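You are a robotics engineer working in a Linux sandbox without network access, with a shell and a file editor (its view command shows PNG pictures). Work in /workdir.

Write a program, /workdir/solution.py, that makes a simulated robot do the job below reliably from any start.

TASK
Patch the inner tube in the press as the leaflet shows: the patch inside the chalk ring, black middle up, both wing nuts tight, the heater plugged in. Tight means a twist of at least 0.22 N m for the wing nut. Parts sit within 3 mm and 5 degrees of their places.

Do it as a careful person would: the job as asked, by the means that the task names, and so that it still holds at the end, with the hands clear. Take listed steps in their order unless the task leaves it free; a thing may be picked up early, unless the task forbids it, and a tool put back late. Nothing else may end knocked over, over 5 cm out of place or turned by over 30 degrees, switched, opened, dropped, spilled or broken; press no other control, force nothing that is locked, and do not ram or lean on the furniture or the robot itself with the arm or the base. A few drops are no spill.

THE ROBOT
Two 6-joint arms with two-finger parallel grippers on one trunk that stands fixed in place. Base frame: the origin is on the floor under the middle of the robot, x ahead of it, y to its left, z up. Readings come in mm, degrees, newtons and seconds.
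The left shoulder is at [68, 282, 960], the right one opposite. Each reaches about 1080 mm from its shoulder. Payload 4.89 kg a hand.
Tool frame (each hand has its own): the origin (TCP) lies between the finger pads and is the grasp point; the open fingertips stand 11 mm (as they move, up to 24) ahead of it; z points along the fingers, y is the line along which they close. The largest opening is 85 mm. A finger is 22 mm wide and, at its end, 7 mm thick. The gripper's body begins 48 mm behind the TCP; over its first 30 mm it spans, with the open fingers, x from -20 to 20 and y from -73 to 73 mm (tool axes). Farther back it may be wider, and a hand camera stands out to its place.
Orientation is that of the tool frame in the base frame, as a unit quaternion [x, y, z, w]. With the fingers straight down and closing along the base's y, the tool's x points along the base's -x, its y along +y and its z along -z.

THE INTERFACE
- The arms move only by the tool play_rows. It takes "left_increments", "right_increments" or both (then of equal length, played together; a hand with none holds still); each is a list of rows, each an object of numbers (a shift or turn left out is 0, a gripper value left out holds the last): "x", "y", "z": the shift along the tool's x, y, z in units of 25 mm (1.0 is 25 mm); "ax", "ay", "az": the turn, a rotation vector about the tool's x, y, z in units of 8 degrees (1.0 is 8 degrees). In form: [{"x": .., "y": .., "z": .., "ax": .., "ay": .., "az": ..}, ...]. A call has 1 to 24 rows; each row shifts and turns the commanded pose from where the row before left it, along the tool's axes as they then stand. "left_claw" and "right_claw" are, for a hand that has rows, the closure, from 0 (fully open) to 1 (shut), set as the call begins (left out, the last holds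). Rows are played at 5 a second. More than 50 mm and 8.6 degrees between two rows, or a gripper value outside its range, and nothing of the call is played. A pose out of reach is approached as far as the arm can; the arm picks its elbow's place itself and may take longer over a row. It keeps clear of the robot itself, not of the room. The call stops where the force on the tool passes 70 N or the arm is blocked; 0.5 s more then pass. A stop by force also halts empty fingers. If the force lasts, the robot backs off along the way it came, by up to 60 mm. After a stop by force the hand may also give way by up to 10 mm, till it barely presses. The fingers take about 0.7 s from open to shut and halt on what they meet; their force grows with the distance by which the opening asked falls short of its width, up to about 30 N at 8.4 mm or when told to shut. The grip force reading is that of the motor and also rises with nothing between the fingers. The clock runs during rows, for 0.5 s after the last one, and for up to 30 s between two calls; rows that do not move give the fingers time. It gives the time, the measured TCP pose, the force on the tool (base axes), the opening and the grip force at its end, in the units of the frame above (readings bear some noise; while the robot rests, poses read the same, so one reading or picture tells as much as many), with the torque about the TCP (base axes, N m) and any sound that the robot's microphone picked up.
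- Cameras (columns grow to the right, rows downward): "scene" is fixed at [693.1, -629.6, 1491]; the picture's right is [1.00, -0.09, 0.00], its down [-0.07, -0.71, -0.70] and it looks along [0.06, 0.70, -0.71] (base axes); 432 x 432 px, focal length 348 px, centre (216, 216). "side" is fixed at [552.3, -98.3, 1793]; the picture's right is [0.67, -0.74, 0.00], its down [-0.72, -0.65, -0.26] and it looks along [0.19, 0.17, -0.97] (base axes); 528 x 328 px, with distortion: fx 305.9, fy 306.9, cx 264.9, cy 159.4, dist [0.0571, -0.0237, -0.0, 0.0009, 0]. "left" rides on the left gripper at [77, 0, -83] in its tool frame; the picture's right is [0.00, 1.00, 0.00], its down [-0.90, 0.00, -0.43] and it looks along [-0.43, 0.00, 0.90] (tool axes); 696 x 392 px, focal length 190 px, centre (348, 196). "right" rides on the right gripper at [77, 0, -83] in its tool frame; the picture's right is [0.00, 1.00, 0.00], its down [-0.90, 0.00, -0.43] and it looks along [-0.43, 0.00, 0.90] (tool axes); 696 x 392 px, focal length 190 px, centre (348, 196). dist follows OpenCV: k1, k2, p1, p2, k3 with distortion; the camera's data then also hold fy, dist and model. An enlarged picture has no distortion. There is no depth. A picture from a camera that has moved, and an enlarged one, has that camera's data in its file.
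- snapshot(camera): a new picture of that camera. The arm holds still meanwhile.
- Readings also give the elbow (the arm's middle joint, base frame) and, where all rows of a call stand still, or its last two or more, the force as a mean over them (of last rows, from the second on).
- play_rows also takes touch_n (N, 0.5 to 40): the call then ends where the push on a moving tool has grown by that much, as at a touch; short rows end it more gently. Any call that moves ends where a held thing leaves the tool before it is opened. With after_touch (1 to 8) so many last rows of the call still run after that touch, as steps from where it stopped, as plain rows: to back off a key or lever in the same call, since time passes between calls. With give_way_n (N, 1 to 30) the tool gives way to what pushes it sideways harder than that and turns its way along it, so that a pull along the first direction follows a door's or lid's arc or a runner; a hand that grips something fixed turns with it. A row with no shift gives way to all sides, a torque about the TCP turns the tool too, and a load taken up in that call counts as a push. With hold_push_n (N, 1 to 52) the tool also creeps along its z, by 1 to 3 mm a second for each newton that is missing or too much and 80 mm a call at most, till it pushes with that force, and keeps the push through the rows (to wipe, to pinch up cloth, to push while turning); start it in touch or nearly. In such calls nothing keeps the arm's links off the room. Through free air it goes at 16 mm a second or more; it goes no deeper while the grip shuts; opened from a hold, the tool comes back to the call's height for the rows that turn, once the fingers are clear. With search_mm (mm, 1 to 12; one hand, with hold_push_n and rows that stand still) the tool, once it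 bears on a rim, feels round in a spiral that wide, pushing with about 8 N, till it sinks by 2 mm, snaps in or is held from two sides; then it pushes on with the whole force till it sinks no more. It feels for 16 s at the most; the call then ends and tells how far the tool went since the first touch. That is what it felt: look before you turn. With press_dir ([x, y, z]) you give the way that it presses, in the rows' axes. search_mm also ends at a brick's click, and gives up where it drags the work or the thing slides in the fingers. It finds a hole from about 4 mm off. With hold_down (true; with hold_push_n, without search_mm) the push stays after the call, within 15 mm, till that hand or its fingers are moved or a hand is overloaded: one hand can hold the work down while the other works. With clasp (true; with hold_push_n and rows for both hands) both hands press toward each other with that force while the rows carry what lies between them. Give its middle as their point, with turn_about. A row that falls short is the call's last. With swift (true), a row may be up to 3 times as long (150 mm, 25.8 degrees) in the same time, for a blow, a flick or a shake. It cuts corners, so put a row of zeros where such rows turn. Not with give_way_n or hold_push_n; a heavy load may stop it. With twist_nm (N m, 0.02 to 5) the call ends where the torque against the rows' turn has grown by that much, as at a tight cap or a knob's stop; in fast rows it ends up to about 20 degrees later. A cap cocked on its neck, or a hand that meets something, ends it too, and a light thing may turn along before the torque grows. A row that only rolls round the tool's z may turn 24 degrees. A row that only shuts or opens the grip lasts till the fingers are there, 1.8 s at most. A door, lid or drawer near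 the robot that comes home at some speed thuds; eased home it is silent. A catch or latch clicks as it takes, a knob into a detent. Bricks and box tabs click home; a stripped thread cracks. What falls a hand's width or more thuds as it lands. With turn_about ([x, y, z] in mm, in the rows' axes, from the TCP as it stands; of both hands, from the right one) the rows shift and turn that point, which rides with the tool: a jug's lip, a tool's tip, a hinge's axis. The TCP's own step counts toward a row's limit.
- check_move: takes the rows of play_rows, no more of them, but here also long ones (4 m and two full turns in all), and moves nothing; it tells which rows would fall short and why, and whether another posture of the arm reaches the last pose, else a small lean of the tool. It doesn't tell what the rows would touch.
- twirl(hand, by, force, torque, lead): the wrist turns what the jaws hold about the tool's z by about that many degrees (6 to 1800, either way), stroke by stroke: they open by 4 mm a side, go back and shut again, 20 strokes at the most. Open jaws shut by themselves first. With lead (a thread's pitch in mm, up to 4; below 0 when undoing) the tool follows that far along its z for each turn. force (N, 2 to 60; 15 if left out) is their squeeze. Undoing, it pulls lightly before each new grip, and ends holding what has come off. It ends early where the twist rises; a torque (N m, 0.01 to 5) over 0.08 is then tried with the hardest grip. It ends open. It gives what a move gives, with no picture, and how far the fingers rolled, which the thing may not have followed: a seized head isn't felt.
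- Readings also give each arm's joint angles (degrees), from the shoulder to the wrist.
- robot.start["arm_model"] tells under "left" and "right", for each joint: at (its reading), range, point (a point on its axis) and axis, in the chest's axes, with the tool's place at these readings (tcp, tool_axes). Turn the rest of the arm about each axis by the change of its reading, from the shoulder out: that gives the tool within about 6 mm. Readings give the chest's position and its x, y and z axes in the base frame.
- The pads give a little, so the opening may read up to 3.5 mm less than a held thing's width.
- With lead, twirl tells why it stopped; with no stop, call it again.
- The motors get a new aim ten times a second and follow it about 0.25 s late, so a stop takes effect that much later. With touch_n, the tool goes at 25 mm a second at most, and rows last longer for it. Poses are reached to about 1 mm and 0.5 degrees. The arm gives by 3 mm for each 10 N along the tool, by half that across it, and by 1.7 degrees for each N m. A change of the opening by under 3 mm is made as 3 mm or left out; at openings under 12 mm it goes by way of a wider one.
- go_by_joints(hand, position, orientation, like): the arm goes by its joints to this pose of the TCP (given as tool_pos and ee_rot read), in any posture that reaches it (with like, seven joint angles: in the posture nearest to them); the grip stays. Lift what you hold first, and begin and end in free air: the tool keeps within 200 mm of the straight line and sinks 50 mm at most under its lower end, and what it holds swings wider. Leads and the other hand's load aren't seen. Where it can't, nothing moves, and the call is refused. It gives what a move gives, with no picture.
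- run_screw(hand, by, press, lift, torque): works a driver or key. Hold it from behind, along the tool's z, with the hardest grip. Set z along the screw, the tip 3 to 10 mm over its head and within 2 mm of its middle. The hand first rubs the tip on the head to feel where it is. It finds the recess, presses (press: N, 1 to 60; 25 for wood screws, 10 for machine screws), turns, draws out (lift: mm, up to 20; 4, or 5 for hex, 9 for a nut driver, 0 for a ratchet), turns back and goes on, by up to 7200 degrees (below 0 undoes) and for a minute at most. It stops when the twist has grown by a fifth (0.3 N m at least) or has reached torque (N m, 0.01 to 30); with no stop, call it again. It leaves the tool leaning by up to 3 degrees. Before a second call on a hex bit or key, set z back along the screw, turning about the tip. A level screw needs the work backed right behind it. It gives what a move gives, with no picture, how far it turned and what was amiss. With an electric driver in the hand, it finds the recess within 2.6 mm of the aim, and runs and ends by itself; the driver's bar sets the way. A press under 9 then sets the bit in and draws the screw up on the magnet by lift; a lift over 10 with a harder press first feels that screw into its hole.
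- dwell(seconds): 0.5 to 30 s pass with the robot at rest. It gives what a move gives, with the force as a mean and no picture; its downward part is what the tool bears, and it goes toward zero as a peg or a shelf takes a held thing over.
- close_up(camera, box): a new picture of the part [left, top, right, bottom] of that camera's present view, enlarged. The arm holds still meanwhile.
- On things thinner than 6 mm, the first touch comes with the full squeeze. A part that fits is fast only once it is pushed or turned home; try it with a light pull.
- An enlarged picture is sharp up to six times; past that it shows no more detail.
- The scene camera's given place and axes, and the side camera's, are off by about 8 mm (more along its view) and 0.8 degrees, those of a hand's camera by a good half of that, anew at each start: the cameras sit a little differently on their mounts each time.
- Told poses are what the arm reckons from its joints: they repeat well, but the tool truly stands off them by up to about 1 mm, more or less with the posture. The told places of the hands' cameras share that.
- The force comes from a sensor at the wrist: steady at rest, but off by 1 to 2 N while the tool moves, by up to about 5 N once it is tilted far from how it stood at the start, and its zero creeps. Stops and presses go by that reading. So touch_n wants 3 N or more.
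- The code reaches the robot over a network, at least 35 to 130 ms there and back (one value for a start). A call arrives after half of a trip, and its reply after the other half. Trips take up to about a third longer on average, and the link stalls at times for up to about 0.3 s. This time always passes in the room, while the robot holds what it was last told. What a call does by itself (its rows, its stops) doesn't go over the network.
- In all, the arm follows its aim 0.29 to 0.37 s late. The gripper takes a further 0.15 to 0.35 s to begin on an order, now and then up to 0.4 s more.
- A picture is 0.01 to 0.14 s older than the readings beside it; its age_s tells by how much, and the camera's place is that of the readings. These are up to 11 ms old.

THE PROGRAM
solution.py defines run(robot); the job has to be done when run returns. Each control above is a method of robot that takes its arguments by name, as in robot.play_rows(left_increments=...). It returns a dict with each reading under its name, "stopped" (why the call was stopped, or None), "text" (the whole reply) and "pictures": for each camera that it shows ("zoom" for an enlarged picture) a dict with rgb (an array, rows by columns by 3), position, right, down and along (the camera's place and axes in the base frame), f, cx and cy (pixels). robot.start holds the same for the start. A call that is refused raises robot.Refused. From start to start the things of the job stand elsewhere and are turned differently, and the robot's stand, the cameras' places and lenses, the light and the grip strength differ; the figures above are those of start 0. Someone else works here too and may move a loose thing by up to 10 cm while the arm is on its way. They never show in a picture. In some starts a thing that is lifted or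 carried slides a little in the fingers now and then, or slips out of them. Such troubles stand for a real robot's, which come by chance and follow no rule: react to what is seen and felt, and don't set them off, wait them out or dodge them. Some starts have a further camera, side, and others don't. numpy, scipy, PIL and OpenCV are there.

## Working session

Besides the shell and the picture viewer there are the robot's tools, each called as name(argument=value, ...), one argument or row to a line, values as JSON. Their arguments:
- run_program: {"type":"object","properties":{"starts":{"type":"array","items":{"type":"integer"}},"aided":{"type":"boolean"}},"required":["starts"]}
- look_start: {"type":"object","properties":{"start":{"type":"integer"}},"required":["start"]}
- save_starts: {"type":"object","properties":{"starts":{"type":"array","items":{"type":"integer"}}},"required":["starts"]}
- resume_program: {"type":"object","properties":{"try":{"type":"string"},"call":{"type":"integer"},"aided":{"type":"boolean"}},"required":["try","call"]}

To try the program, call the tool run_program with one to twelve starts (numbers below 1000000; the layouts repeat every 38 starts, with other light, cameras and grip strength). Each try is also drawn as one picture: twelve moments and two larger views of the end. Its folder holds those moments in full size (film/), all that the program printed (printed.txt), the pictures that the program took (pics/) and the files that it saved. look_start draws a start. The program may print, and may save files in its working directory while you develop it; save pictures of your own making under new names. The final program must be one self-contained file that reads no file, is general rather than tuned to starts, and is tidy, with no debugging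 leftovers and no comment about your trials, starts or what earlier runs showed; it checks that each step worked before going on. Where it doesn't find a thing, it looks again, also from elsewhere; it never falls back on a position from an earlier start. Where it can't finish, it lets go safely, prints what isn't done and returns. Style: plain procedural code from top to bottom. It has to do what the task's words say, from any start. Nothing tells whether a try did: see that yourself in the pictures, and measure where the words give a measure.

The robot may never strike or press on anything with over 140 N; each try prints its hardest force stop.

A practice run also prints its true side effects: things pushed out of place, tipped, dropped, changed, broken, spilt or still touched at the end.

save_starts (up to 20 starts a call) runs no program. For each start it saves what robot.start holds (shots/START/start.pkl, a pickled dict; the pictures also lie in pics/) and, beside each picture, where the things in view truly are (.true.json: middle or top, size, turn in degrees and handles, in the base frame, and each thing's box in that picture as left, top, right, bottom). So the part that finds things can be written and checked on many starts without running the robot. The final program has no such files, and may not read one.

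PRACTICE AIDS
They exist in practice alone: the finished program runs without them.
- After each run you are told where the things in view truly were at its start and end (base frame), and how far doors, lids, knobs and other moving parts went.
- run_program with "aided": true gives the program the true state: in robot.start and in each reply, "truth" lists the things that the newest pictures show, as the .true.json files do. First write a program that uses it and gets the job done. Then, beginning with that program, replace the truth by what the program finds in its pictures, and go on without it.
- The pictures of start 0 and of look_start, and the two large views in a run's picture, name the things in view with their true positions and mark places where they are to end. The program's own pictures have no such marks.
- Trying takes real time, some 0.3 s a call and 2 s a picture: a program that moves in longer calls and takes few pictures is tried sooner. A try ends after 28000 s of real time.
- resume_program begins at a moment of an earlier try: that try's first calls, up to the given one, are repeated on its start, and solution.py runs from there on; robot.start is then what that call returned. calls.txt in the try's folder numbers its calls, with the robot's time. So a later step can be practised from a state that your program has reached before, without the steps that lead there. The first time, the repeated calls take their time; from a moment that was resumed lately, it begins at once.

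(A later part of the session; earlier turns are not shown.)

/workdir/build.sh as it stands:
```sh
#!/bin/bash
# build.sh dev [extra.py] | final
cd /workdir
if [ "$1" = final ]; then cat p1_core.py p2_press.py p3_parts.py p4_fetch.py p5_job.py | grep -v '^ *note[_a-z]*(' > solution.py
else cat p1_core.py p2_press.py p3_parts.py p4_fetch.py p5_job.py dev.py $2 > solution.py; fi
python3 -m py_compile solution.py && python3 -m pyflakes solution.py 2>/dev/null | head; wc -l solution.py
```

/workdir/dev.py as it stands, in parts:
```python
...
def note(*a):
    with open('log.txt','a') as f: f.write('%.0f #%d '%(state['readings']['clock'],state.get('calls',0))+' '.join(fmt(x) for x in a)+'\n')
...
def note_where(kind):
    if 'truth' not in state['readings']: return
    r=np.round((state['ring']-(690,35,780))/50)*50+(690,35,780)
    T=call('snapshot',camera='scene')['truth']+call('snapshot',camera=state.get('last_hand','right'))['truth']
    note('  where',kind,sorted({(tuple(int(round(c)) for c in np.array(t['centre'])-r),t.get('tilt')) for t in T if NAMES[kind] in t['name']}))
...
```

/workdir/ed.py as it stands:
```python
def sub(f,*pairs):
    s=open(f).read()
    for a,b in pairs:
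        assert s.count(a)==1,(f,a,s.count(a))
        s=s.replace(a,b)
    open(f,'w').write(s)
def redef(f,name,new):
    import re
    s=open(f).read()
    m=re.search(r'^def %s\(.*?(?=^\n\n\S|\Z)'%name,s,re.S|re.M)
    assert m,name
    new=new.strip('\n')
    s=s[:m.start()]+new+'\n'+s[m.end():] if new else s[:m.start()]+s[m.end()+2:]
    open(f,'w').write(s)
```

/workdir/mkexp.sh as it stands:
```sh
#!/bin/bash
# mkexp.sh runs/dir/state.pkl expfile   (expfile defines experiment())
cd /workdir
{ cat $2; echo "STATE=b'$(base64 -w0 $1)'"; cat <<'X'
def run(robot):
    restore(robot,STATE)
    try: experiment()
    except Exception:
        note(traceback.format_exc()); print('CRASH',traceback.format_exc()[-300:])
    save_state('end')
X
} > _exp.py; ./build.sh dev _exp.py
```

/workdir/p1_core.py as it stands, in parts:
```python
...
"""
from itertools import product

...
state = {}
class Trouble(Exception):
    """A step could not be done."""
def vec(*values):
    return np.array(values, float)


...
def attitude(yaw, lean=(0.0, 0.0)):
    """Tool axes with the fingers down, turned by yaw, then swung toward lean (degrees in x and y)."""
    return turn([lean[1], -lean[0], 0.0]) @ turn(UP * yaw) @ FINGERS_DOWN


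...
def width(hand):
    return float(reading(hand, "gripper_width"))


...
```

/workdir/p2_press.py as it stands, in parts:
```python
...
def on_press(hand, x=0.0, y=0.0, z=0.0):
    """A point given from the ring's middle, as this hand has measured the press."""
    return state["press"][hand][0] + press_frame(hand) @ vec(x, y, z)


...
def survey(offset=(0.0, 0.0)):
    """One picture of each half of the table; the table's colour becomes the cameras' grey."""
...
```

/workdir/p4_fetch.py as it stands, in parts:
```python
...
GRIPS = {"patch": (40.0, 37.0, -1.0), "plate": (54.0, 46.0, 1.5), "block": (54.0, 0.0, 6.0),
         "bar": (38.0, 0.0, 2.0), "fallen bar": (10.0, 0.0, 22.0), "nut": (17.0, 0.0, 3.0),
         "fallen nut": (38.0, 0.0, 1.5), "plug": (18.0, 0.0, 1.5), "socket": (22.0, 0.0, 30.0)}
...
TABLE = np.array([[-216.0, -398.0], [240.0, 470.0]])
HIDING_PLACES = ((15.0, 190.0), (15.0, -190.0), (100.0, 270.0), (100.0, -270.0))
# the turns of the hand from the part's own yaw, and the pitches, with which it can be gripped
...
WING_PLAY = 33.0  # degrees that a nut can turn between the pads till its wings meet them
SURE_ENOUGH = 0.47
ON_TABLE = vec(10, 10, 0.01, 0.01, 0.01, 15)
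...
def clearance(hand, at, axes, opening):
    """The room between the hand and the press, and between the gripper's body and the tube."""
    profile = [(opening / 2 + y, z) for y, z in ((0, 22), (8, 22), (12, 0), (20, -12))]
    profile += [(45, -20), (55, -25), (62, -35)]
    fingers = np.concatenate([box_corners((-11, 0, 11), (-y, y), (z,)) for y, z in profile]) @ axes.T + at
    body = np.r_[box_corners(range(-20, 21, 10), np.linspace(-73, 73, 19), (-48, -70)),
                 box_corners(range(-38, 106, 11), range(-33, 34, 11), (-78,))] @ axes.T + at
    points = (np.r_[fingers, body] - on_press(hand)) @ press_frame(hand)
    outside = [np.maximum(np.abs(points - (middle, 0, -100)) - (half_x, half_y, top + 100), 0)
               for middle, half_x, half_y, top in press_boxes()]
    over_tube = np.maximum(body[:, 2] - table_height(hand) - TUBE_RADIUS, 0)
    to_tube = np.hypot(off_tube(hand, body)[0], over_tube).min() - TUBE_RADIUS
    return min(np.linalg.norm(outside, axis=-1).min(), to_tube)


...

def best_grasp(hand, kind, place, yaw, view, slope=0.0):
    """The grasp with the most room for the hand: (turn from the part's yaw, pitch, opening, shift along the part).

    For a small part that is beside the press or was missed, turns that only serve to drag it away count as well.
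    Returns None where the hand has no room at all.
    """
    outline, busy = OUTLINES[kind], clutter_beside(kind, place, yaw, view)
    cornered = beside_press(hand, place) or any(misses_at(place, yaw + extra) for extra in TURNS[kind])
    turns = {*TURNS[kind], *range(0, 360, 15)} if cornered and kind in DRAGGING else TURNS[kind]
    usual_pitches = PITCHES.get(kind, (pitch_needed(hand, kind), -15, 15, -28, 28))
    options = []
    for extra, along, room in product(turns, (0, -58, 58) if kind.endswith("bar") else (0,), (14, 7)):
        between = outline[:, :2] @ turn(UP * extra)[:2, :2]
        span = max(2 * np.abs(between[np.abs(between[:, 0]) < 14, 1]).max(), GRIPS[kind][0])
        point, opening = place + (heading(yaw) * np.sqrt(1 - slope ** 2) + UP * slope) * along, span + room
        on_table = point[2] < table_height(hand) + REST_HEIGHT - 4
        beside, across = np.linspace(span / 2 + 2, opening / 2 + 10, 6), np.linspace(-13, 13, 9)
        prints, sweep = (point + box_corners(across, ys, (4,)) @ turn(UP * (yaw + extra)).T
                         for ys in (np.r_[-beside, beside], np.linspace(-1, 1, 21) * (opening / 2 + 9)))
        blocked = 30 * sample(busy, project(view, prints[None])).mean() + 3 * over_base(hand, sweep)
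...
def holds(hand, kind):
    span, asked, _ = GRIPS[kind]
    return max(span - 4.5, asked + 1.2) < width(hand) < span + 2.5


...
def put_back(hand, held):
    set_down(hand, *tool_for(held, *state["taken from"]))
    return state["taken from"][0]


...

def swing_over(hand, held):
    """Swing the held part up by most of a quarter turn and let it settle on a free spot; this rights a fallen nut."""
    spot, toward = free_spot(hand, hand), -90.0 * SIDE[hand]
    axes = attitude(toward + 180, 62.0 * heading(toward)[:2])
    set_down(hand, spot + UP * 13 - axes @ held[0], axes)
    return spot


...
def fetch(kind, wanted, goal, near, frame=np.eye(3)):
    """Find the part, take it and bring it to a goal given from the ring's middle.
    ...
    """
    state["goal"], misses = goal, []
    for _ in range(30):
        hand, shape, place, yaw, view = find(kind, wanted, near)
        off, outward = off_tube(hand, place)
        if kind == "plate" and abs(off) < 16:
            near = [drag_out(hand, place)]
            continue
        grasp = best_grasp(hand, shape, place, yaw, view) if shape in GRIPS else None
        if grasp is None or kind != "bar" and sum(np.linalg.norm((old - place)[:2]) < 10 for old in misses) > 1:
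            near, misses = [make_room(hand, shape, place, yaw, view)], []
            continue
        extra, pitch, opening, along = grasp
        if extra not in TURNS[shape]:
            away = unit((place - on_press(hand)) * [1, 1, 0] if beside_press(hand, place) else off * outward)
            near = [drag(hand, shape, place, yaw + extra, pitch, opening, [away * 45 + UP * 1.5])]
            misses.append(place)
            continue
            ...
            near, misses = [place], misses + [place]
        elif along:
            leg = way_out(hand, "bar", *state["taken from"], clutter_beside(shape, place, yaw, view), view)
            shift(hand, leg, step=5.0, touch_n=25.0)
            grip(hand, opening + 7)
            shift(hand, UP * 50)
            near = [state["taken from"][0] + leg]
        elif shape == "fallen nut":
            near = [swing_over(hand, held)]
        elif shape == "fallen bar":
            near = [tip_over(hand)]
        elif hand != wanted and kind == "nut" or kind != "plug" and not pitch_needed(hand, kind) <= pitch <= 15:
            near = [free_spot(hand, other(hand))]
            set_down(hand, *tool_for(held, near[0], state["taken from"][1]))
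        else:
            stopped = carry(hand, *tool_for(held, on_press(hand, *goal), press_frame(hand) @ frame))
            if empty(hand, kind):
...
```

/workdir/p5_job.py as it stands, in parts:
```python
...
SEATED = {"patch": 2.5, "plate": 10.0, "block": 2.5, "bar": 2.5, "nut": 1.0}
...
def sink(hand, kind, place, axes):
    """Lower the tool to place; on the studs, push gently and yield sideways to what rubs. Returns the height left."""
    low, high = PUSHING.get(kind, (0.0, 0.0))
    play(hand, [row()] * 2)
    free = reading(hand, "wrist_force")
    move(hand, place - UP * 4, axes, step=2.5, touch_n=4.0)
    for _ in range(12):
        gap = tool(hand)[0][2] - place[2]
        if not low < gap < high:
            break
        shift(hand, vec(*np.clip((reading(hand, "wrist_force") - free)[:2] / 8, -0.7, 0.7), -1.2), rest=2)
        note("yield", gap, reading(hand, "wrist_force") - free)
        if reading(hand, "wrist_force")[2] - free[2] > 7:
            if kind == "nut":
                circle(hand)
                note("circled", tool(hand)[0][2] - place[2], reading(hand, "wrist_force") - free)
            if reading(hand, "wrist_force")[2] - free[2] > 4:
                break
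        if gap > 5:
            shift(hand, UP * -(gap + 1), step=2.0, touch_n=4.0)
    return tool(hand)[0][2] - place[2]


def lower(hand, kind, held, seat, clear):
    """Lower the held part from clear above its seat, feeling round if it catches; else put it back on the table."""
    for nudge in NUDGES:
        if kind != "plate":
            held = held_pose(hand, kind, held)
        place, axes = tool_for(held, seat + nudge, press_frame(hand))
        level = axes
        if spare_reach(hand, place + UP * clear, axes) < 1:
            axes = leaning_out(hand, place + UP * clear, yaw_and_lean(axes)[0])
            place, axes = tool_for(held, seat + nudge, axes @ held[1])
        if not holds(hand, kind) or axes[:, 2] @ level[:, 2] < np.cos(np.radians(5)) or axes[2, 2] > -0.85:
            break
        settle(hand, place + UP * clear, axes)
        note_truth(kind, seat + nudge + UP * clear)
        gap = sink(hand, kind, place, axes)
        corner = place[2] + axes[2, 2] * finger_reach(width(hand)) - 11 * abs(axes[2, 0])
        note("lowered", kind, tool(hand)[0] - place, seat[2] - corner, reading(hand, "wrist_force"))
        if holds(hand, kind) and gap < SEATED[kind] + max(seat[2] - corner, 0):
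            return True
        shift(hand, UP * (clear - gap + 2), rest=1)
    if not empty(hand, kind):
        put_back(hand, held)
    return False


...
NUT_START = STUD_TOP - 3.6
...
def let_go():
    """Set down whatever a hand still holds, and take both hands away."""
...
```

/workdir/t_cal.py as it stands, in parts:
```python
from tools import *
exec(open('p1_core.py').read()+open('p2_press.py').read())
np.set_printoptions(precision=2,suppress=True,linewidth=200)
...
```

View /workdir/m1.png

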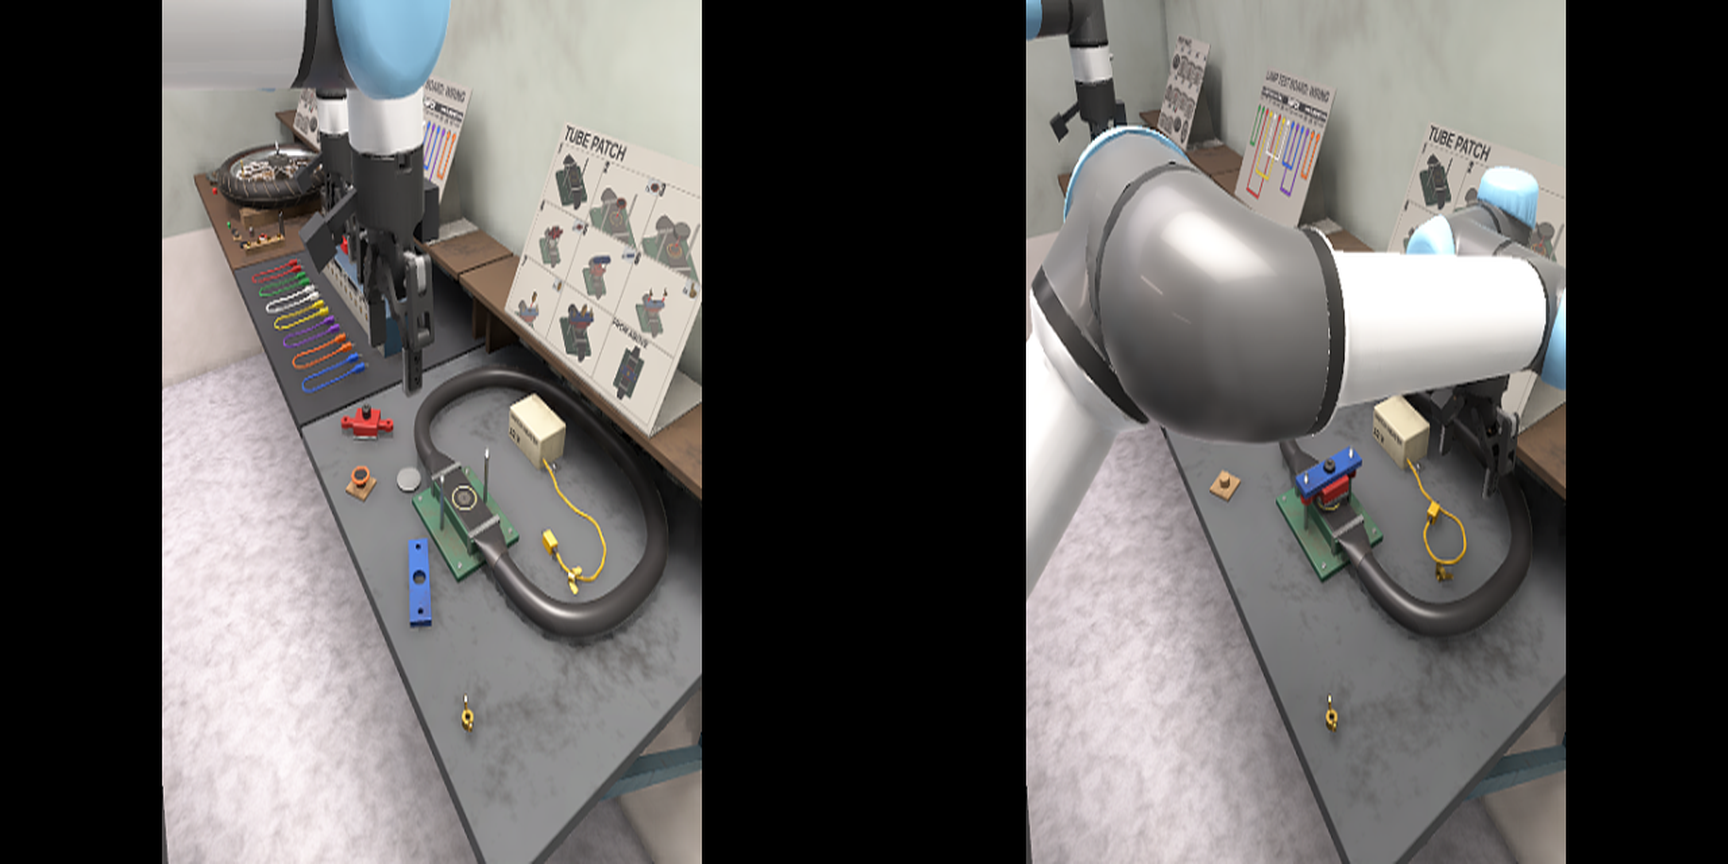

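```bash
cd /workdir; diff old/v10/p4_fetch.py p4_fetch.py; grep -n "STEP" runs/114_start20/log.txt; awk '/STEP bar/{f=1} f' runs/114_start20/log.txt | head -70 | cut -c1-220
```

```text
20c20
< PITCHES = {"plug": (-55, -45), "fallen nut": (0, -15, 15)}
---
> PITCHES = {"plug": (-55, -45), "fallen nut": (25, 15, 0, -15)}
29c29
<     boxes = [(0, 36, 90, 3)] + [(end * STUD_SPAN, 5, 5, STUD_TOP) for end in (-1, 1)]
---
>     boxes = [(0, 36, 90, 3), (0, 24, 125, 0)] + [(end * STUD_SPAN, 5, 5, STUD_TOP) for end in (-1, 1)]
82c82
<     along = -7.0 if kind == "fallen nut" else pitch / 9.0
---
>     along = max(pitch, 0) / 4.5 - 7.0 if kind == "fallen nut" else pitch / 9.0
341,342c341,342
< def slide_free(hand, kind, place, view):
<     """Press the shut fingers on a disc that they can't get round, and slide it away; returns where it is left."""
---
> def slide_free(hand, kind, place, yaw, view):
>     """Press the shut fingers on a part that they can't get round, and slide it away; returns where it is left."""
344,345c344,345
<         path = np.concatenate([place + leg * along + ring_points(GRIPS[kind][0] * out, 24)
<                                for along, out in product((0.33, 0.67, 1.0), (0.15, 0.35, 0.5))])
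---
>         path = np.concatenate([place + leg * along + ring_points(size * out, 24)
>                                for along, out in product((0.33, 0.67, 1.0), repeat=2)])
349,351c349,351
<     busy = clutter_beside(kind, place, 0.0, view)
<     leg = min(ring_points(55.0, 36), key=in_the_way)
<     at, axes = min((grasp_pose(kind, place, yaw, pitch) for pitch, yaw in product((0, 15), range(0, 360, 30))),
---
>     busy, size = clutter_beside(kind, place, yaw, view), np.abs(OUTLINES[kind][:, :2]).max()
>     leg, under = min(ring_points(55.0, 36), key=in_the_way), place - heading(yaw) * 4 * (kind == "fallen nut")
>     at, axes = min((grasp_pose("plate", under, facing, pitch) for pitch, facing in product((0, 15), range(0, 360, 30))),
494c494
<     return slide_free(hand, "patch", vec(*place[:2], table_height(hand)), view) if spot is None else spot
---
>     return slide_free(hand, "patch", vec(*place[:2], table_height(hand)), 0.0, view) if spot is None else spot
531,532d530
<     if shape == "plate":
<         return slide_free(hand, shape, place, view)
537c535,537
<     raise Trouble(f"the {shape} lies where the hand has no room")
---
>     if shape.endswith("bar"):
>         raise Trouble("the bar lies where the hand has no room")
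>     return slide_free(hand, shape, place, yaw, view)
546c546
<     state["goal"], misses = goal, 0
---
>     state["goal"], misses = goal, []
554,555c554,555
<         if grasp is None or misses == 2 and kind in ("patch", "plate", "block"):
<             near, misses = [make_room(hand, shape, place, yaw, view)], 0
---
>         if grasp is None or kind != "bar" and sum(np.linalg.norm((old - place)[:2]) < 10 for old in misses) > 1:
>             near, misses = [make_room(hand, shape, place, yaw, view)], []
560a561
>             misses.append(place)
564c565
<             near, misses = [place], misses + 1
---
>             near, misses = [place], misses + [place]
4:56 #32 STEP patch
23:89 #57 STEP plate
39:116 #78 STEP block
73:177 #114 STEP bar
277:    note('STEP',step); stack(step); state["done"].append(step)
177 #114 STEP bar
177 #114 likely bar [604.7 -113.0 740.9]
177 #114 likely bar [637.2 -75.5 740.9]
177 #114 likely bar [584.7 -155.5 740.9]
177 #114 likely bar [687.2 -78.0 740.5]
186 #116 inspect right ((0.77 bar [605.9 -115.4 740.5] 62.44) (0.45 fallen bar [611.5 -113.8 740.5] 62.50))
186 #116 grasp bar ((0.65 0 0 52.00 0) (1.01 0 0 45.00 0) (1.60 180 0 52.00 0))
192 #118 hover bar 0.76 [605.5 -115.8 740.5] [-0.45 -0.39 0.00] -0.16
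199 #123 reached [-0.19 0.58 0.39] [-0.00 0.00 0.00] [0.10 0.50 1.30]
201 #124 gripped bar 37.90 [29.3] [-0.29 0.58 0.49] [-1.10 -0.40 3.8]
206 #127 held bar 0.90 37.90 [0.02 0.15 -2.50] [0.15 0.24 0.20]
210 #132   truth bar [-1.44 0.54 -0.55] yaw -90.00 tilt 0
214 #134 stopped touch [741.5 -65.5 852.1] [-0.30 0.60 -0.60]
215 #135 yield 7.10 [-0.30 0.10 4.2]
217 #137 yield 7.10 [-0.20 0.00 3.7]
220 #139 yield 7.10 [0.00 0.10 3.9]
222 #141 yield 7.10 [-0.30 0.00 4.1]
225 #143 yield 7.10 [0.10 0.00 3.9]
227 #145 yield 7.10 [0.30 0.30 4.0]
230 #147 yield 7.10 [-0.30 -0.10 4.0]
232 #149 yield 7.10 [-0.20 0.10 4.1]
235 #151 yield 7.10 [0.00 -0.10 4.0]
237 #153 yield 7.10 [-0.30 0.00 4.0]
240 #155 yield 7.10 [-0.40 0.00 4.1]
242 #157 yield 7.10 [-0.20 -0.10 4.1]
244 #158 lowered bar [-0.08 -0.00 7.1] -3.58 [0.20 0.30 -0.90]
245 #160 held bar 0.30 22.00 [0.00 0.00 0.00] [0.00 0.00 0.00]
251 #162 stopped touch [606.1 -115.2 801.1] [-0.40 0.30 -3.9]
260 #168 placed bar (0.00 0.13) [-92.2 20.2 0.00]
260 #169   stack  patch(1,0,1) t0 plate(2,0,7) t0
260 #169 likely bar [637.2 -75.5 740.9]
260 #169 likely bar [584.7 -155.5 740.9]
260 #169 likely bar [687.2 -78.0 740.5]
268 #171 inspect right ((0.55 stray bar [606.7 -116.2 767.5] 61.18) (0.39 fallen bar [623.1 -113.7 740.5] 60.65))
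268 #171 grasp bar ((0.51 0 0 52.00 0) (0.81 180 0 52.00 0) (0.86 0 0 45.00 0))
285 #173 stopped touch [606.9 -116.6 786.6] [0.50 0.70 1.90]
287 #174 stray gripped bar 61.17 0 [0.06 -0.35 -3.2] 37.90
297 #177 stopped touch [585.6 -270.8 789.4] [0.00 0.30 -2.90]
300 #179 likely bar [637.2 -75.5 740.9]
300 #179 likely bar [584.7 -155.5 740.9]
300 #179 likely bar [687.2 -78.0 740.5]
308 #181 inspect right ((0.75 bar [585.9 -270.7 740.5] 58.38) (0.42 fallen bar [587.6 -274.3 740.5] 58.41))
308 #181 grasp bar ((0.55 0 0 52.00 0) (0.77 180 0 52.00 0) (0.90 0 0 45.00 0))
313 #183 hover bar 0.81 [585.6 -270.9 740.5] [-0.24 -0.22 0.00] -0.08
320 #188 reached [-0.05 -0.01 -0.41] [-0.00 -0.00 0.00] [-0.10 0.40 0.90]
322 #189 gripped bar 37.90 [28.3] [-0.05 -0.01 -0.41] [-3.3 -0.10 8.0]
328 #192 held bar 0.92 37.90 [-0.08 0.21 -0.27] [0.31 0.60 0.14]
332 #197   truth bar [-1.44 0.54 -0.55] yaw -90.00 tilt 0
336 #199 lowered bar [-0.53 -0.01 -2.76] -1.66 [0.30 0.20 -2.50]
339 #202 placed bar (0.31 0.31) [-1.49 -2.89 0.00]
339 #203   stack  patch(1,0,1) t0 plate(2,0,7) t0 bar(0,0,16) t0
339 #203 likely bar [637.2 -75.5 740.9]
339 #203 likely bar [584.7 -155.5 740.9]
339 #203 likely bar [687.2 -78.0 740.5]
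359 #207 inspect right ((0.77 stray bar [741.8 -65.2 792.3] -0.47) (0.04 bar [744.2 -68.2 740.5] 0.00))
359 #207 grasp bar ((8.42 0 0 52.00 58) (8.91 180 0 52.00 58) (10.59 0 15 52.00 58))
377 #211 stray gripped bar -0.47 0 [0.34 0.47 -8.6] 37.90
390 #214 stopped touch [645.1 -270.7 763.2] [0.20 0.30 -1.40]
392 #216 likely bar [637.2 -75.5 740.9]
392 #216 likely bar [584.7 -155.5 740.9]
392 #216 likely bar [687.2 -78.0 740.5]
399 #218 inspect right ((0.68 bar [587.1 -270.5 740.5] 0.32) (0.46 fallen bar [587.1 -255.9 740.5] -0.03))
399 #218 grasp bar ((0.43 0 0 52.00 0) (0.78 0 0 45.00 0) (2.57 0 -15 52.00 0))
403 #220 hover bar 0.81 [586.7 -270.4 740.5] [-0.40 0.14 0.00] -0.26
410 #224 reached [-0.03 0.40 -0.11] [-0.00 -0.00 0.00] [-0.10 -0.20 1.40]
411 #225 gripped bar 37.90 [28.9] [-0.03 0.30 -0.11] [-0.60 0.40 0.90]
412 #226 stopped stopped in row 5 (right hand): the held thing left the tool; the commanded pose is now the [599.9 -252.8 820.8] [-0.50 0.00 0.60]
418 #230 placed bar (0.00 0.00) [0.00 0.00 0.00]
418 #231   stack  patch(1,0,1) t0 plate(2,0,7) t0
418 #231 likely bar [637.2 -75.5 740.9]
```

```bash
cd /workdir && sed -n 39,72p runs/114_start20/log.txt | cut -c1-200; python3 rv.py 114_20 raw 127 160 168 171; ls runs/114_start20/film
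```

```text
116 #78 STEP block
116 #78 likely block [659.7 242.0 740.9]
116 #78 likely block [722.2 162.0 740.9]
116 #78 likely block [754.7 194.5 740.9]
116 #78 likely block [584.7 104.5 740.5]
116 #78 likely block [714.7 232.0 740.9]
116 #78 likely block [592.2 154.5 740.5]
116 #78 likely block [547.2 77.0 740.5]
116 #78 likely block [547.2 129.5 740.5]
122 #80 inspect right ((0.86 block [661.9 243.2 740.5] 143.89) (0.22 block [740.7 170.4 740.5] 130.50))
122 #80 grasp block ((0.61 180 0 68.00 0) (0.71 0 0 68.00 0) (0.97 180 0 61.00 0))
126 #82 hover block 0.85 [661.6 243.0 740.5] [-0.34 -0.17 -0.00] 0.03
133 #87 reached [-1.26 0.10 -0.40] [-0.00 0.00 0.00] [-0.20 0.60 1.00]
135 #88 gripped block 54.00 [28.3] [-1.26 0.10 -0.10] [0.60 0.90 0.80]
136 #89 stopped stopped in row 5 (right hand): the held thing left the tool; the commanded pose is now the [668.8 210.9 821.7] [-0.10 1.00 0.60]
140 #91 stopped touch [660.4 243.5 808.1] [-0.10 0.20 1.00]
143 #93 likely block [722.2 162.0 740.9]
143 #93 likely block [754.7 194.5 740.9]
143 #93 likely block [584.7 104.5 740.5]
143 #93 likely block [714.7 232.0 740.9]
143 #93 likely block [592.2 154.5 740.5]
143 #93 likely block [547.2 77.0 740.5]
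143 #93 likely block [547.2 129.5 740.5]
148 #95 inspect right ((0.86 block [662.3 243.9 740.5] 144.11) (0.21 block [741.5 171.5 740.5] 130.87))
148 #95 grasp block ((0.61 180 0 68.00 0) (0.71 0 0 68.00 0) (0.96 180 0 61.00 0))
152 #97 hover block 0.85 [662.0 243.6 740.5] [-0.30 -0.22 -0.00] 0.09
156 #99 reached [0.09 0.36 -1.30] [-0.00 0.00 0.00] [-0.10 0.50 0.90]
158 #100 gripped block 54.00 [29.4] [-0.01 0.26 -1.10] [-0.20 -1.10 2.00]
164 #103 held block 0.79 54.00 [0.16 -0.13 -0.70] [-0.04 0.03 0.11]
168 #108   truth block [-2.44 1.54 -0.05] yaw -90.00 tilt 0
174 #110 stopped touch [741.3 -65.3 816.9] [0.00 0.70 -1.20]
174 #110 lowered block [0.19 0.03 -0.41] -5.58 [0.00 0.70 -1.20]
177 #113 placed block (0.77 0.77) [-0.05 0.60 -0.00]
177 #114   stack  patch(0,0,1) t0 plate(1,0,7) t0 block(0,0,33) t0
00_0s.png
01_56s.png
02_89s.png
03_140s.png
04_192s.png
05_297s.png
06_403s.png
07_543s.png
08_631s.png
09_761s.png
10_858s.png
11_988s.png
```

View /workdir/m1.png

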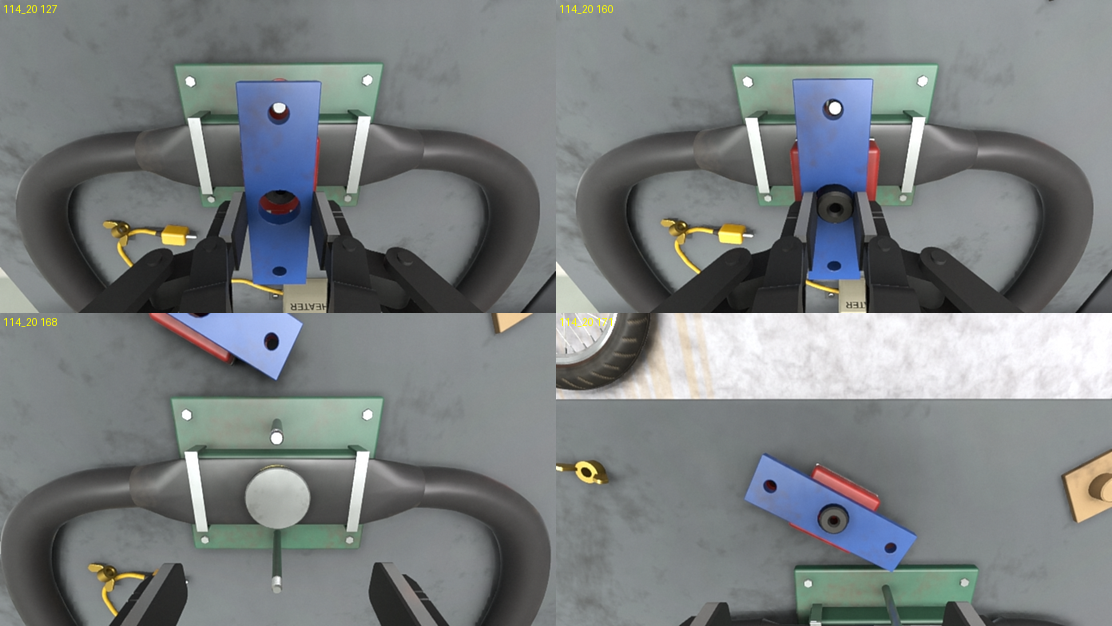

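```bash
cd /workdir && python3 - <<'E'
from ed import *
sub('p4_fetch.py',
 ('"fallen nut": (25, 15, 0, -15)}','"fallen nut": (0, -15, 15)}'),
 ('along = max(pitch, 0) / 4.5 - 7.0 if kind','along = -7.0 if kind'),
 ('HIDING_PLACES =','SHELF = 250.0  # how far beyond the ring the shelf over the table begins\nHIDING_PLACES ='),
 ('"""The room between the hand and the press, and between the gripper\'s body and the tube."""','"""The room between the hand and the press or the shelf, and between the gripper\'s body and the tube."""'),
 ('.min(), to_tube)','.min(), to_tube, SHELF - points[:, 0].max())'),
 ('def swing_over(hand, held):\n    """Swing the held part up by most of a quarter turn and let it settle on a free spot; this rights a fallen nut."""','def swing_over(hand, held, degrees=62.0):\n    """Swing the held part up and let it settle on a free spot; this rights a fallen nut."""'),
 ('attitude(toward + 180, 62.0 * heading','attitude(toward + 180, degrees * heading'),
 ('    state["goal"], misses = goal, []\n','    state["goal"], misses, swings = goal, [], cycle(SWINGS)\n'),
 ('near = [swing_over(hand, held)]','near = [swing_over(hand, held, next(swings))]'),
 ('SURE_ENOUGH =','SWINGS = (62.0, 36.0)  # degrees that bring a nut from its side onto its foot, and from its wing tips onto its side\nSURE_ENOUGH ='),
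)
sub('p1_core.py',('from itertools import product','from itertools import cycle, product'))
sub('p5_job.py',
 ('        if not low < gap < high:\n','        if not (low < gap < high and holds(hand, kind)):\n'),
 ('        if holds(hand, kind) and gap < SEATED[kind] + max(seat[2] - corner, 0):\n            return True\n',
  '        if holds(hand, kind) and gap < SEATED[kind] + max(seat[2] - corner, 0):\n            return True\n'
  '        if width(hand) < GRIPS[kind][0] - 4.5:  # the part has slid out: what the fingers hold now must stay\n            return False\n'),
)
E
ls runs/112_start186/*.pkl; grep -nE "DROP|where nut|FOUND|gripped fallen" runs/112_start186/log.txt | sed -n 1,32p | cut -c1-150
```

```text
runs/112_start186/fits.pkl
runs/112_start186/state_147.pkl
runs/112_start186/state_165.pkl
runs/112_start186/state_end.pkl
runs/112_start186/views.pkl
91:207 #131 FOUND nut [-140.5 -150.4 -38.9]
92:207 #133   where nut (((-141 -150 -30) 0) ((-70 -148 -30) 0))
98:226 #144 DROP nut [-116.3 -123.9 125.3]
99:227 #147   where nut (((-195 -122 -32) 90) ((-70 -148 -30) 0))
109:236 #149 FOUND nut [-69.7 -147.7 -38.9]
110:236 #151   where nut (((-195 -122 -32) 90) ((-70 -148 -30) 0))
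116:254 #162 DROP nut [-62.6 -73.8 124.9]
117:255 #165   where nut (((-195 -122 -32) 90) ((-109 78 -32) 90) ((-109 79 -32) 90))
128:270 #171 FOUND fallen nut [-108.7 78.3 -38.9]
129:270 #173   where nut (((-195 -122 -32) 90) ((-109 78 -32) 90))
135:282 #179 gripped fallen nut 44.90 [0.10] [0.19 0.40 3.4] [0.70 0.50 0.70]
143:291 #183 FOUND fallen nut [-108.3 78.2 -38.9]
144:291 #185   where nut (((-195 -122 -32) 90) ((-109 78 -32) 90))
149:305 #192 gripped fallen nut 19.20 [32.7] [2.02 1.25 7.3] [2.10 4.6 14.0]
157:316 #196 FOUND fallen nut [-117.0 73.2 -38.9]
158:316 #198   where nut (((-195 -122 -32) 90) ((-117 73 -32) 90))
171:340 #205 FOUND fallen nut [-122.3 74.8 -38.9]
172:340 #207   where nut (((-195 -122 -32) 90) ((-123 75 -33) 124))
176:351 #214 gripped fallen nut 39.30 [32.6] [-0.40 -0.15 0.17] [-0.50 0.00 0.90]
185:376 #221 FOUND fallen nut [-155.9 23.0 -38.9]
186:376 #223   where nut (((-195 -122 -32) 90) ((-155 24 -33) 124))
190:388 #228 gripped fallen nut 39.30 [32.7] [-0.50 0.40 1.57] [-0.30 -0.20 2.50]
199:410 #234 FOUND fallen nut [-156.0 23.9 -38.9]
200:410 #236   where nut (((-195 -122 -32) 90) ((-155 25 -33) 124))
204:425 #244 gripped fallen nut 39.30 [32.7] [0.33 -0.38 -0.73] [0.20 0.10 0.60]
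213:448 #251 FOUND fallen nut [-155.8 24.1 -38.9]
214:448 #253   where nut (((-195 -122 -32) 90) ((-155 26 -33) 124))
218:463 #261 gripped fallen nut 39.30 [32.7] [0.88 -0.05 0.57] [-0.10 0.50 0.70]
227:486 #268 FOUND fallen nut [-156.1 24.5 -38.9]
228:486 #270   where nut (((-195 -122 -32) 90) ((-155 26 -33) 124))
232:500 #278 gripped fallen nut 39.30 [32.7] [0.44 0.01 -0.83] [-0.10 0.70 0.00]
241:522 #285 FOUND fallen nut [-156.8 24.7 -38.9]
```

```bash
cd /workdir && cat > x_n.py <<'E'
_find=find
COUNT=[0]
def find(kind,*a):
    COUNT[0]+=1
    if COUNT[0]>7: raise Trouble('enough')
    r=_find(kind,*a)
    note('FOUND',r[1],r[2]-state['ring'],r[3]); note_where(kind)
    return r
def experiment():
    survey(); state['missed']=[]
    hand,held=fetch('nut','right',vec(-54,0,NUT_START+8),[on_press('right',-155,24,-40)])
    put_back(hand,held)
    note('ALLDONE'); let_go()
E
bash mkexp.sh runs/112_start186/state_165.pkl x_n.py
```

```text
1738 solution.py
```

resume_program(
  try="112_start186",
  call=221,
  aided=true,
)

```text
start 186: the program ran to its end; ended at 491 s after 55 calls; force stops 0; side effects: none; picture: runs/115_start186/film.png
truly, at the start (base frame, mm): rubber patch middle [659.0, 66.0, 761.0], turned -71.0 degrees; round mould plate middle [706.0, 180.0, 744.0], turned 145.0 degrees; heater block middle [650.0, 275.0, 762.0], turned -86.0 degrees; clamp bar middle [573.0, -353.0, 745.0], turned -5.0 degrees; wing nut middle [599.0, -215.0, 750.0], turned -92.0 degrees; wing nut middle [670.0, -213.0, 750.0], turned 157.0 degrees; heater plug middle [869.0, -143.0, 749.0], turned 95.0 degrees; patch rest middle [659.0, 66.0, 750.0], turned -71.0 degrees
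truly, at the end (base frame, mm): round mould plate middle [740.0, -65.0, 787.0], turned 150.0 degrees; heater block middle [739.0, -65.0, 813.0], turned -90.0 degrees; clamp bar middle [740.0, -66.0, 822.0], turned 90.0 degrees; wing nut middle [583.0, -286.0, 750.0], turned -162.0 degrees; wing nut middle [585.0, -254.0, 747.0], turned 179.0 degrees; heater plug middle [869.0, -143.0, 749.0], turned 95.0 degrees; blue lead middle [629.0, 461.0, 743.0]; orange lead middle [629.0, 559.0, 743.0]; blue plug middle [726.0, 438.0, 746.0], turned -90.0 degrees; blue plug middle [726.0, 484.0, 746.0], turned -90.0 degrees; orange plug middle [726.0, 536.0, 746.0], turned -90.0 degrees; orange plug middle [726.0, 582.0, 746.0], turned -90.0 degrees
```

```bash
cd /workdir && grep -v likely runs/115_start186/log.txt | cut -c1-170
```

```text
393 #173 inspect right ((0.55 fallen nut [544.8 -187.0 741.0] 169.37) (0.52 fallen nut [583.8 -41.9 741.0] 88.86))
393 #173 FOUND fallen nut [-156.2 23.3 -38.9] 88.86
393 #175   where nut (((-195 -122 -32) 90) ((-155 24 -33) 124))
393 #175 grasp fallen nut ((0.81 180 0 52.10 0) (0.84 190 0 53.78 0) (0.89 170 0 53.78 0))
399 #177 hover fallen nut 0.35 [585.2 -41.8 741.0] [1.36 0.11 0.00] 0.02
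406 #182 reached [0.18 0.80 1.47] [-0.00 0.00 0.00] [-0.20 0.20 0.70]
408 #183 gripped fallen nut 39.30 [33.0] [0.18 0.80 1.57] [-0.30 0.00 0.80]
418 #185 stopped touch [584.3 -283.6 767.1] [1.20 1.50 -4.5]
430 #190 inspect right ((0.59 fallen nut [545.6 -187.7 741.0] 169.48) (0.54 fallen nut [583.1 -261.6 741.0] 90.08))
430 #190 FOUND fallen nut [-194.4 -122.5 -38.9] 169.48
430 #192   where nut (((-195 -122 -32) 90) ((-156 -195 -33) 124))
430 #192 grasp fallen nut ((0.97 170 0 53.78 0) (1.21 190 0 53.78 0) (1.33 170 0 46.78 0))
433 #194 hover fallen nut 0.51 [544.8 -188.0 741.0] [-0.80 -0.34 0.00] -3.68
440 #199 reached [-0.36 0.45 0.47] [-0.00 0.00 0.00] [-0.20 0.20 0.70]
442 #200 gripped fallen nut 38.10 [32.6] [-0.36 0.45 0.67] [-0.20 0.30 0.70]
452 #202 stopped stopped in row 14 (right hand): the held thing left the tool; the commanded pose is now th [585.1 -273.8 770.0] [0.40 1.20 -2.30]
463 #206 inspect right ((0.74 nut [583.4 -286.0 741.0] 2.40) (0.51 fallen nut [584.3 -255.7 741.0] 89.36))
463 #206 FOUND nut [-156.7 -220.8 -38.9] 2.40
463 #208   where nut (((-157 -221 -30) 0) ((-155 -189 -33) 124))
463 #208 grasp nut ((3.11 45 0 42.43 0) (3.34 0 0 24.00 0) (3.39 225 0 42.43 0))
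467 #210 hover nut 0.87 [583.7 -285.6 741.0] [0.32 0.48 0.00] -0.16
471 #212 reached [0.20 -0.14 -0.95] [-0.00 -0.00 0.00] [-0.20 0.60 0.20]
473 #213 gripped nut 16.80 [32.5] [0.30 -0.24 -0.85] [-0.60 0.70 0.40]
486 #217 stopped touch [583.6 -285.4 767.1] [0.10 0.60 0.50]
488 #219 ALLDONE
```

```bash
cd /workdir && cat > x_n.py <<'E'
_find=find
COUNT=[0]
SWINGS=(36.0,62.0)
_sightings=sightings
def sightings(*a):
    return [s for s in _sightings(*a) if np.linalg.norm(s[2][:2]-(545,-187))>20]
def find(kind,*a):
    COUNT[0]+=1
    if COUNT[0]>5: raise Trouble('enough')
    r=_find(kind,*a)
    note('FOUND',r[1],r[2]-state['ring'],r[3]); note_where(kind)
    return r
def experiment():
    survey(); state['missed']=[]
    hand,held=fetch('nut','right',vec(-54,0,NUT_START+8),[on_press('right',-155,24,-40)])
    put_back(hand,held)
    note('ALLDONE'); let_go()
E
bash mkexp.sh runs/112_start186/state_165.pkl x_n.py
```

```text
1742 solution.py
```

resume_program(
  try="112_start186",
  call=221,
  aided=true,
)

```text
start 186: the program ran to its end; ended at 560 s after 88 calls; force stops 0; side effects: none; picture: runs/116_start186/film.png
truly, at the start (base frame, mm): rubber patch middle [659.0, 66.0, 761.0], turned -71.0 degrees; round mould plate middle [706.0, 180.0, 744.0], turned 145.0 degrees; heater block middle [650.0, 275.0, 762.0], turned -86.0 degrees; clamp bar middle [573.0, -353.0, 745.0], turned -5.0 degrees; wing nut middle [599.0, -215.0, 750.0], turned -92.0 degrees; wing nut middle [670.0, -213.0, 750.0], turned 157.0 degrees; heater plug middle [869.0, -143.0, 749.0], turned 95.0 degrees; patch rest middle [659.0, 66.0, 750.0], turned -71.0 degrees
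truly, at the end (base frame, mm): round mould plate middle [740.0, -65.0, 787.0], turned 150.0 degrees; heater block middle [739.0, -65.0, 813.0], turned -90.0 degrees; clamp bar middle [740.0, -66.0, 822.0], turned 90.0 degrees; wing nut middle [540.0, -185.0, 747.0], turned -95.0 degrees; wing nut middle [585.0, -19.0, 747.0], turned 177.0 degrees; heater plug middle [869.0, -143.0, 749.0], turned 95.0 degrees; patch rest middle [657.0, 62.0, 750.0], turned -72.0 degrees; blue lead middle [629.0, 461.0, 743.0]; punctured inner tube middle [953.0, -65.0, 760.0]; orange lead middle [629.0, 559.0, 743.0]; heater lead middle [944.0, -184.0, 744.0]; blue plug middle [726.0, 438.0, 746.0], turned -90.0 degrees; blue plug middle [726.0, 484.0, 746.0], turned -90.0 degrees; orange plug middle [726.0, 536.0, 746.0], turned -90.0 degrees; orange plug middle [726.0, 582.0, 746.0], turned -90.0 degrees
CRASH y", line 1183, in fetch
    hand, shape, place, yaw, view = find(kind, wanted, near)
                                    ~~~~^^^^^^^^^^^^^^^^^^^^
  File "solution.py", line 1727, in find
    if COUNT[0]>5: raise Trouble('enough')
                   ^^^^^^^^^^^^^^^^^^^^^^^
<run_path>.Trouble: enough
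```

```bash
cd /workdir && grep -v likely runs/116_start186/log.txt | cut -c1-170
```

```text
393 #173 inspect right ((0.53 fallen nut [583.7 -42.2 741.0] 88.66) (0.30 nut [586.6 -44.4 741.0] 30.90))
393 #173 FOUND fallen nut [-156.3 23.0 -38.9] 88.66
393 #175   where nut (((-195 -122 -32) 90) ((-155 24 -33) 124))
393 #175 grasp fallen nut ((0.74 180 0 52.10 0) (0.85 190 0 53.78 0) (0.89 170 0 53.78 0))
398 #177 hover fallen nut 0.35 [585.2 -41.8 741.0] [1.47 0.35 0.00] 0.05
405 #182 reached [-0.17 0.02 -1.13] [-0.00 0.00 0.00] [0.10 0.60 0.40]
407 #183 gripped fallen nut 39.30 [32.8] [-0.77 -0.88 -0.63] [-0.10 0.30 0.90]
428 #189 inspect right ((0.61 fallen nut [582.8 -269.0 741.0] 89.57) (0.25 nut [577.9 -271.1 741.0] 150.61))
428 #189 FOUND fallen nut [-157.3 -203.7 -38.9] 89.57
428 #191   where nut (((-195 -122 -32) 90) ((-157 -203 -32) 90))
428 #191 grasp fallen nut ((1.04 190 0 53.78 0) (1.14 180 0 52.10 0) (1.27 170 0 53.78 0))
433 #193 hover fallen nut 0.00 [582.8 -269.0 741.0] [0.00 0.00 0.00] 0.00
440 #195 inspect right ((0.44 fallen nut [590.5 -191.6 741.0] 88.94) (0.31 nut [593.4 -192.5 741.0] 167.42))
444 #197 inspect right ((0.34 fallen nut [870.7 -148.5 741.0] 143.69) (0.32 nut [896.9 -230.6 741.0] 140.52))
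446 #199 inspect right ((0.36 fallen nut [870.3 -148.3 741.0] 142.91) (0.31 fallen nut [959.7 -72.8 741.0] -144.57))
450 #201 inspect right ((0.32 fallen nut [872.0 -146.0 741.0] 153.77) (0.30 nut [954.6 -242.3 741.0] 23.63))
466 #209 inspect right ((0.53 fallen nut [589.6 -190.0 741.0] 87.66) (0.30 nut [592.5 -192.3 741.0] 31.03))
466 #209 FOUND fallen nut [-150.5 -124.8 -38.9] 87.66
466 #211   where nut (((-195 -122 -32) 90) ((-149 -123 -33) 124))
466 #211 grasp fallen nut ((2.21 180 0 45.10 0) (3.12 170 0 46.78 0) (3.15 190 0 46.78 0))
472 #213 hover fallen nut 0.37 [591.2 -189.5 741.0] [1.64 0.48 0.00] 0.47
479 #218 reached [-0.33 0.01 0.37] [-0.00 0.00 0.00] [-0.20 0.70 0.60]
480 #219 gripped fallen nut 39.30 [32.8] [-0.33 0.01 0.47] [-0.20 -0.10 0.60]
490 #221 stopped touch [584.5 -43.8 765.9] [1.70 1.70 -3.6]
501 #225 inspect right ((0.53 fallen nut [582.9 -21.2 741.0] 91.08) (0.28 nut [585.4 -23.3 741.0] 156.88))
501 #225 FOUND fallen nut [-157.1 44.0 -38.9] 91.08
501 #227   where nut (((-200 -120 -33) 124) ((-156 46 -33) 124))
501 #227 grasp fallen nut ((0.82 190 0 53.78 0) (0.85 180 0 52.10 0) (0.88 170 0 53.78 0))
506 #229 hover fallen nut 0.38 [584.7 -20.3 741.0] [1.77 0.89 -0.00] 2.88
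511 #232 reached [0.09 -0.06 -0.03] [-0.00 0.00 0.00] [0.10 0.80 0.50]
513 #233 gripped fallen nut 38.80 [32.9] [0.09 -0.16 0.07] [0.30 0.60 0.90]
532 #239 inspect right ((0.49 fallen nut [584.1 -23.6 741.0] 72.35) (0.29 nut [584.6 -26.0 741.0] 137.84))
532 #239 FOUND fallen nut [-155.9 41.6 -38.9] 72.35
532 #241   where nut (((-200 -120 -33) 124) ((-155 44 -33) 124))
532 #241 grasp fallen nut ((0.80 180 0 52.10 0) (0.88 190 0 53.78 0) (0.95 170 0 53.78 0))
538 #243 hover fallen nut 0.35 [584.8 -22.1 741.0] [0.68 1.45 -0.00] -1.79
545 #248 reached [0.04 -0.28 0.37] [-0.00 0.00 0.00] [0.50 0.70 0.30]
547 #249 gripped fallen nut 39.30 [32.7] [0.14 -0.28 0.47] [0.60 0.40 0.40]
557 #251 stopped touch [584.8 -43.2 765.9] [1.60 2.50 -3.6]
560 #253 Traceback (most recent call last):
  File "solution.py", line 1739, in run
    try: experiment()
         ~~~~~~~~~~^^
  File "solution.py", line 1733, in experiment
    hand,held=fetch('nut','right',vec(-54,0,NUT_START+8),[on_press('right',-155,24,-40)])
              ~~~~~^^^^^^^^^^^^^^^^^^^^^^^^^^^^^^^^^^^^^^^^^^^^^^^^^^^^^^^^^^^^^^^^^^^^^^
  File "solution.py", line 1183, in fetch
    hand, shape, place, yaw, view = find(kind, wanted, near)
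                                    ~~~~^^^^^^^^^^^^^^^^^^^^
  File "solution.py", line 1727, in find
    if COUNT[0]>5: raise Trouble('enough')
                   ^^^^^^^^^^^^^^^^^^^^^^^
<run_path>.Trouble: enough
```

```bash
cd /workdir && python3 - <<'E'
from ed import *
sub('p4_fetch.py',
 ('along = -7.0 if kind','along = max(pitch, 0) / 4.5 - 7.0 if kind'),
 ('def swing_over(hand, held, degrees=62.0):\n    """Swing the held part up and let it settle on a free spot; this rights a fallen nut."""','def swing_over(hand, held):\n    """Swing the held part up by most of a quarter turn and let it settle on a free spot; this rights a fallen nut."""'),
 ('attitude(toward + 180, degrees * heading','attitude(toward + 180, 62.0 * heading'),
 ('    state["goal"], misses, swings = goal, [], cycle(SWINGS)\n','    state["goal"], misses, swung = goal, [], False\n'),
 ('near = [swing_over(hand, held, next(swings))]','near, swung = [swing_over(hand, held)], True'),
 ('SWINGS = (62.0, 36.0)  # degrees that bring a nut from its side onto its foot, and from its wing tips onto its side\n',''),
 ('        grasp = best_grasp(hand, shape, place, yaw, view) if shape in GRIPS else None\n',
  '        grasp, swung = best_grasp(hand, shape, place, yaw, view, swung=swung) if shape in GRIPS else None, False\n'),
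 ('def best_grasp(hand, kind, place, yaw, view, slope=0.0):','def best_grasp(hand, kind, place, yaw, view, slope=0.0, swung=False):'),
 ('    options = []\n    for extra, along, room','    if kind == "fallen nut" and swung:  # a nut that a swing has not righted rests on its wing tips: swing it further\n        usual_pitches = (25, 15, 0)\n    options = []\n    for extra, along, room'),
)
sub('p1_core.py',('from itertools import cycle, product','from itertools import product'))
E
cat > x_n.py <<'E'
_find=find
COUNT=[0]
_sightings=sightings
def sightings(*a):
    return [s for s in _sightings(*a) if np.linalg.norm(s[2][:2]-(545,-187))>20]
def find(kind,*a):
    COUNT[0]+=1
    if COUNT[0]>8: raise Trouble('enough')
    r=_find(kind,*a)
    note('FOUND',r[1],r[2]-state['ring'],r[3]); note_where(kind)
    return r
def experiment():
    survey(); state['missed']=[]
    hand,held=fetch('nut','right',vec(-54,0,NUT_START+8),[on_press('right',-155,24,-40)])
    put_back(hand,held)
    note('ALLDONE'); let_go()
E
bash mkexp.sh runs/112_start186/state_165.pkl x_n.py
```

```text
1742 solution.py
```

resume_program(
  try="112_start186",
  call=221,
  aided=true,
)

```text
start 186: the program ran to its end; ended at 526 s after 73 calls; force stops 0; side effects: none; picture: runs/117_start186/film.png
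truly, at the start (base frame, mm): rubber patch middle [659.0, 66.0, 761.0], turned -71.0 degrees; round mould plate middle [706.0, 180.0, 744.0], turned 145.0 degrees; heater block middle [650.0, 275.0, 762.0], turned -86.0 degrees; clamp bar middle [573.0, -353.0, 745.0], turned -5.0 degrees; wing nut middle [599.0, -215.0, 750.0], turned -92.0 degrees; wing nut middle [670.0, -213.0, 750.0], turned 157.0 degrees; heater plug middle [869.0, -143.0, 749.0], turned 95.0 degrees; patch rest middle [659.0, 66.0, 750.0], turned -71.0 degrees
truly, at the end (base frame, mm): round mould plate middle [740.0, -65.0, 787.0], turned 150.0 degrees; heater block middle [739.0, -65.0, 813.0], turned -90.0 degrees; clamp bar middle [740.0, -66.0, 822.0], turned 90.0 degrees; wing nut middle [545.0, -187.0, 748.0], turned -99.0 degrees; wing nut middle [599.0, -199.0, 750.0], turned 166.0 degrees; heater plug middle [869.0, -143.0, 749.0], turned 95.0 degrees; blue lead middle [629.0, 461.0, 743.0]; orange lead middle [629.0, 559.0, 743.0]; blue plug middle [726.0, 438.0, 746.0], turned -90.0 degrees; blue plug middle [726.0, 484.0, 746.0], turned -90.0 degrees; orange plug middle [726.0, 536.0, 746.0], turned -90.0 degrees; orange plug middle [726.0, 582.0, 746.0], turned -90.0 degrees
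```

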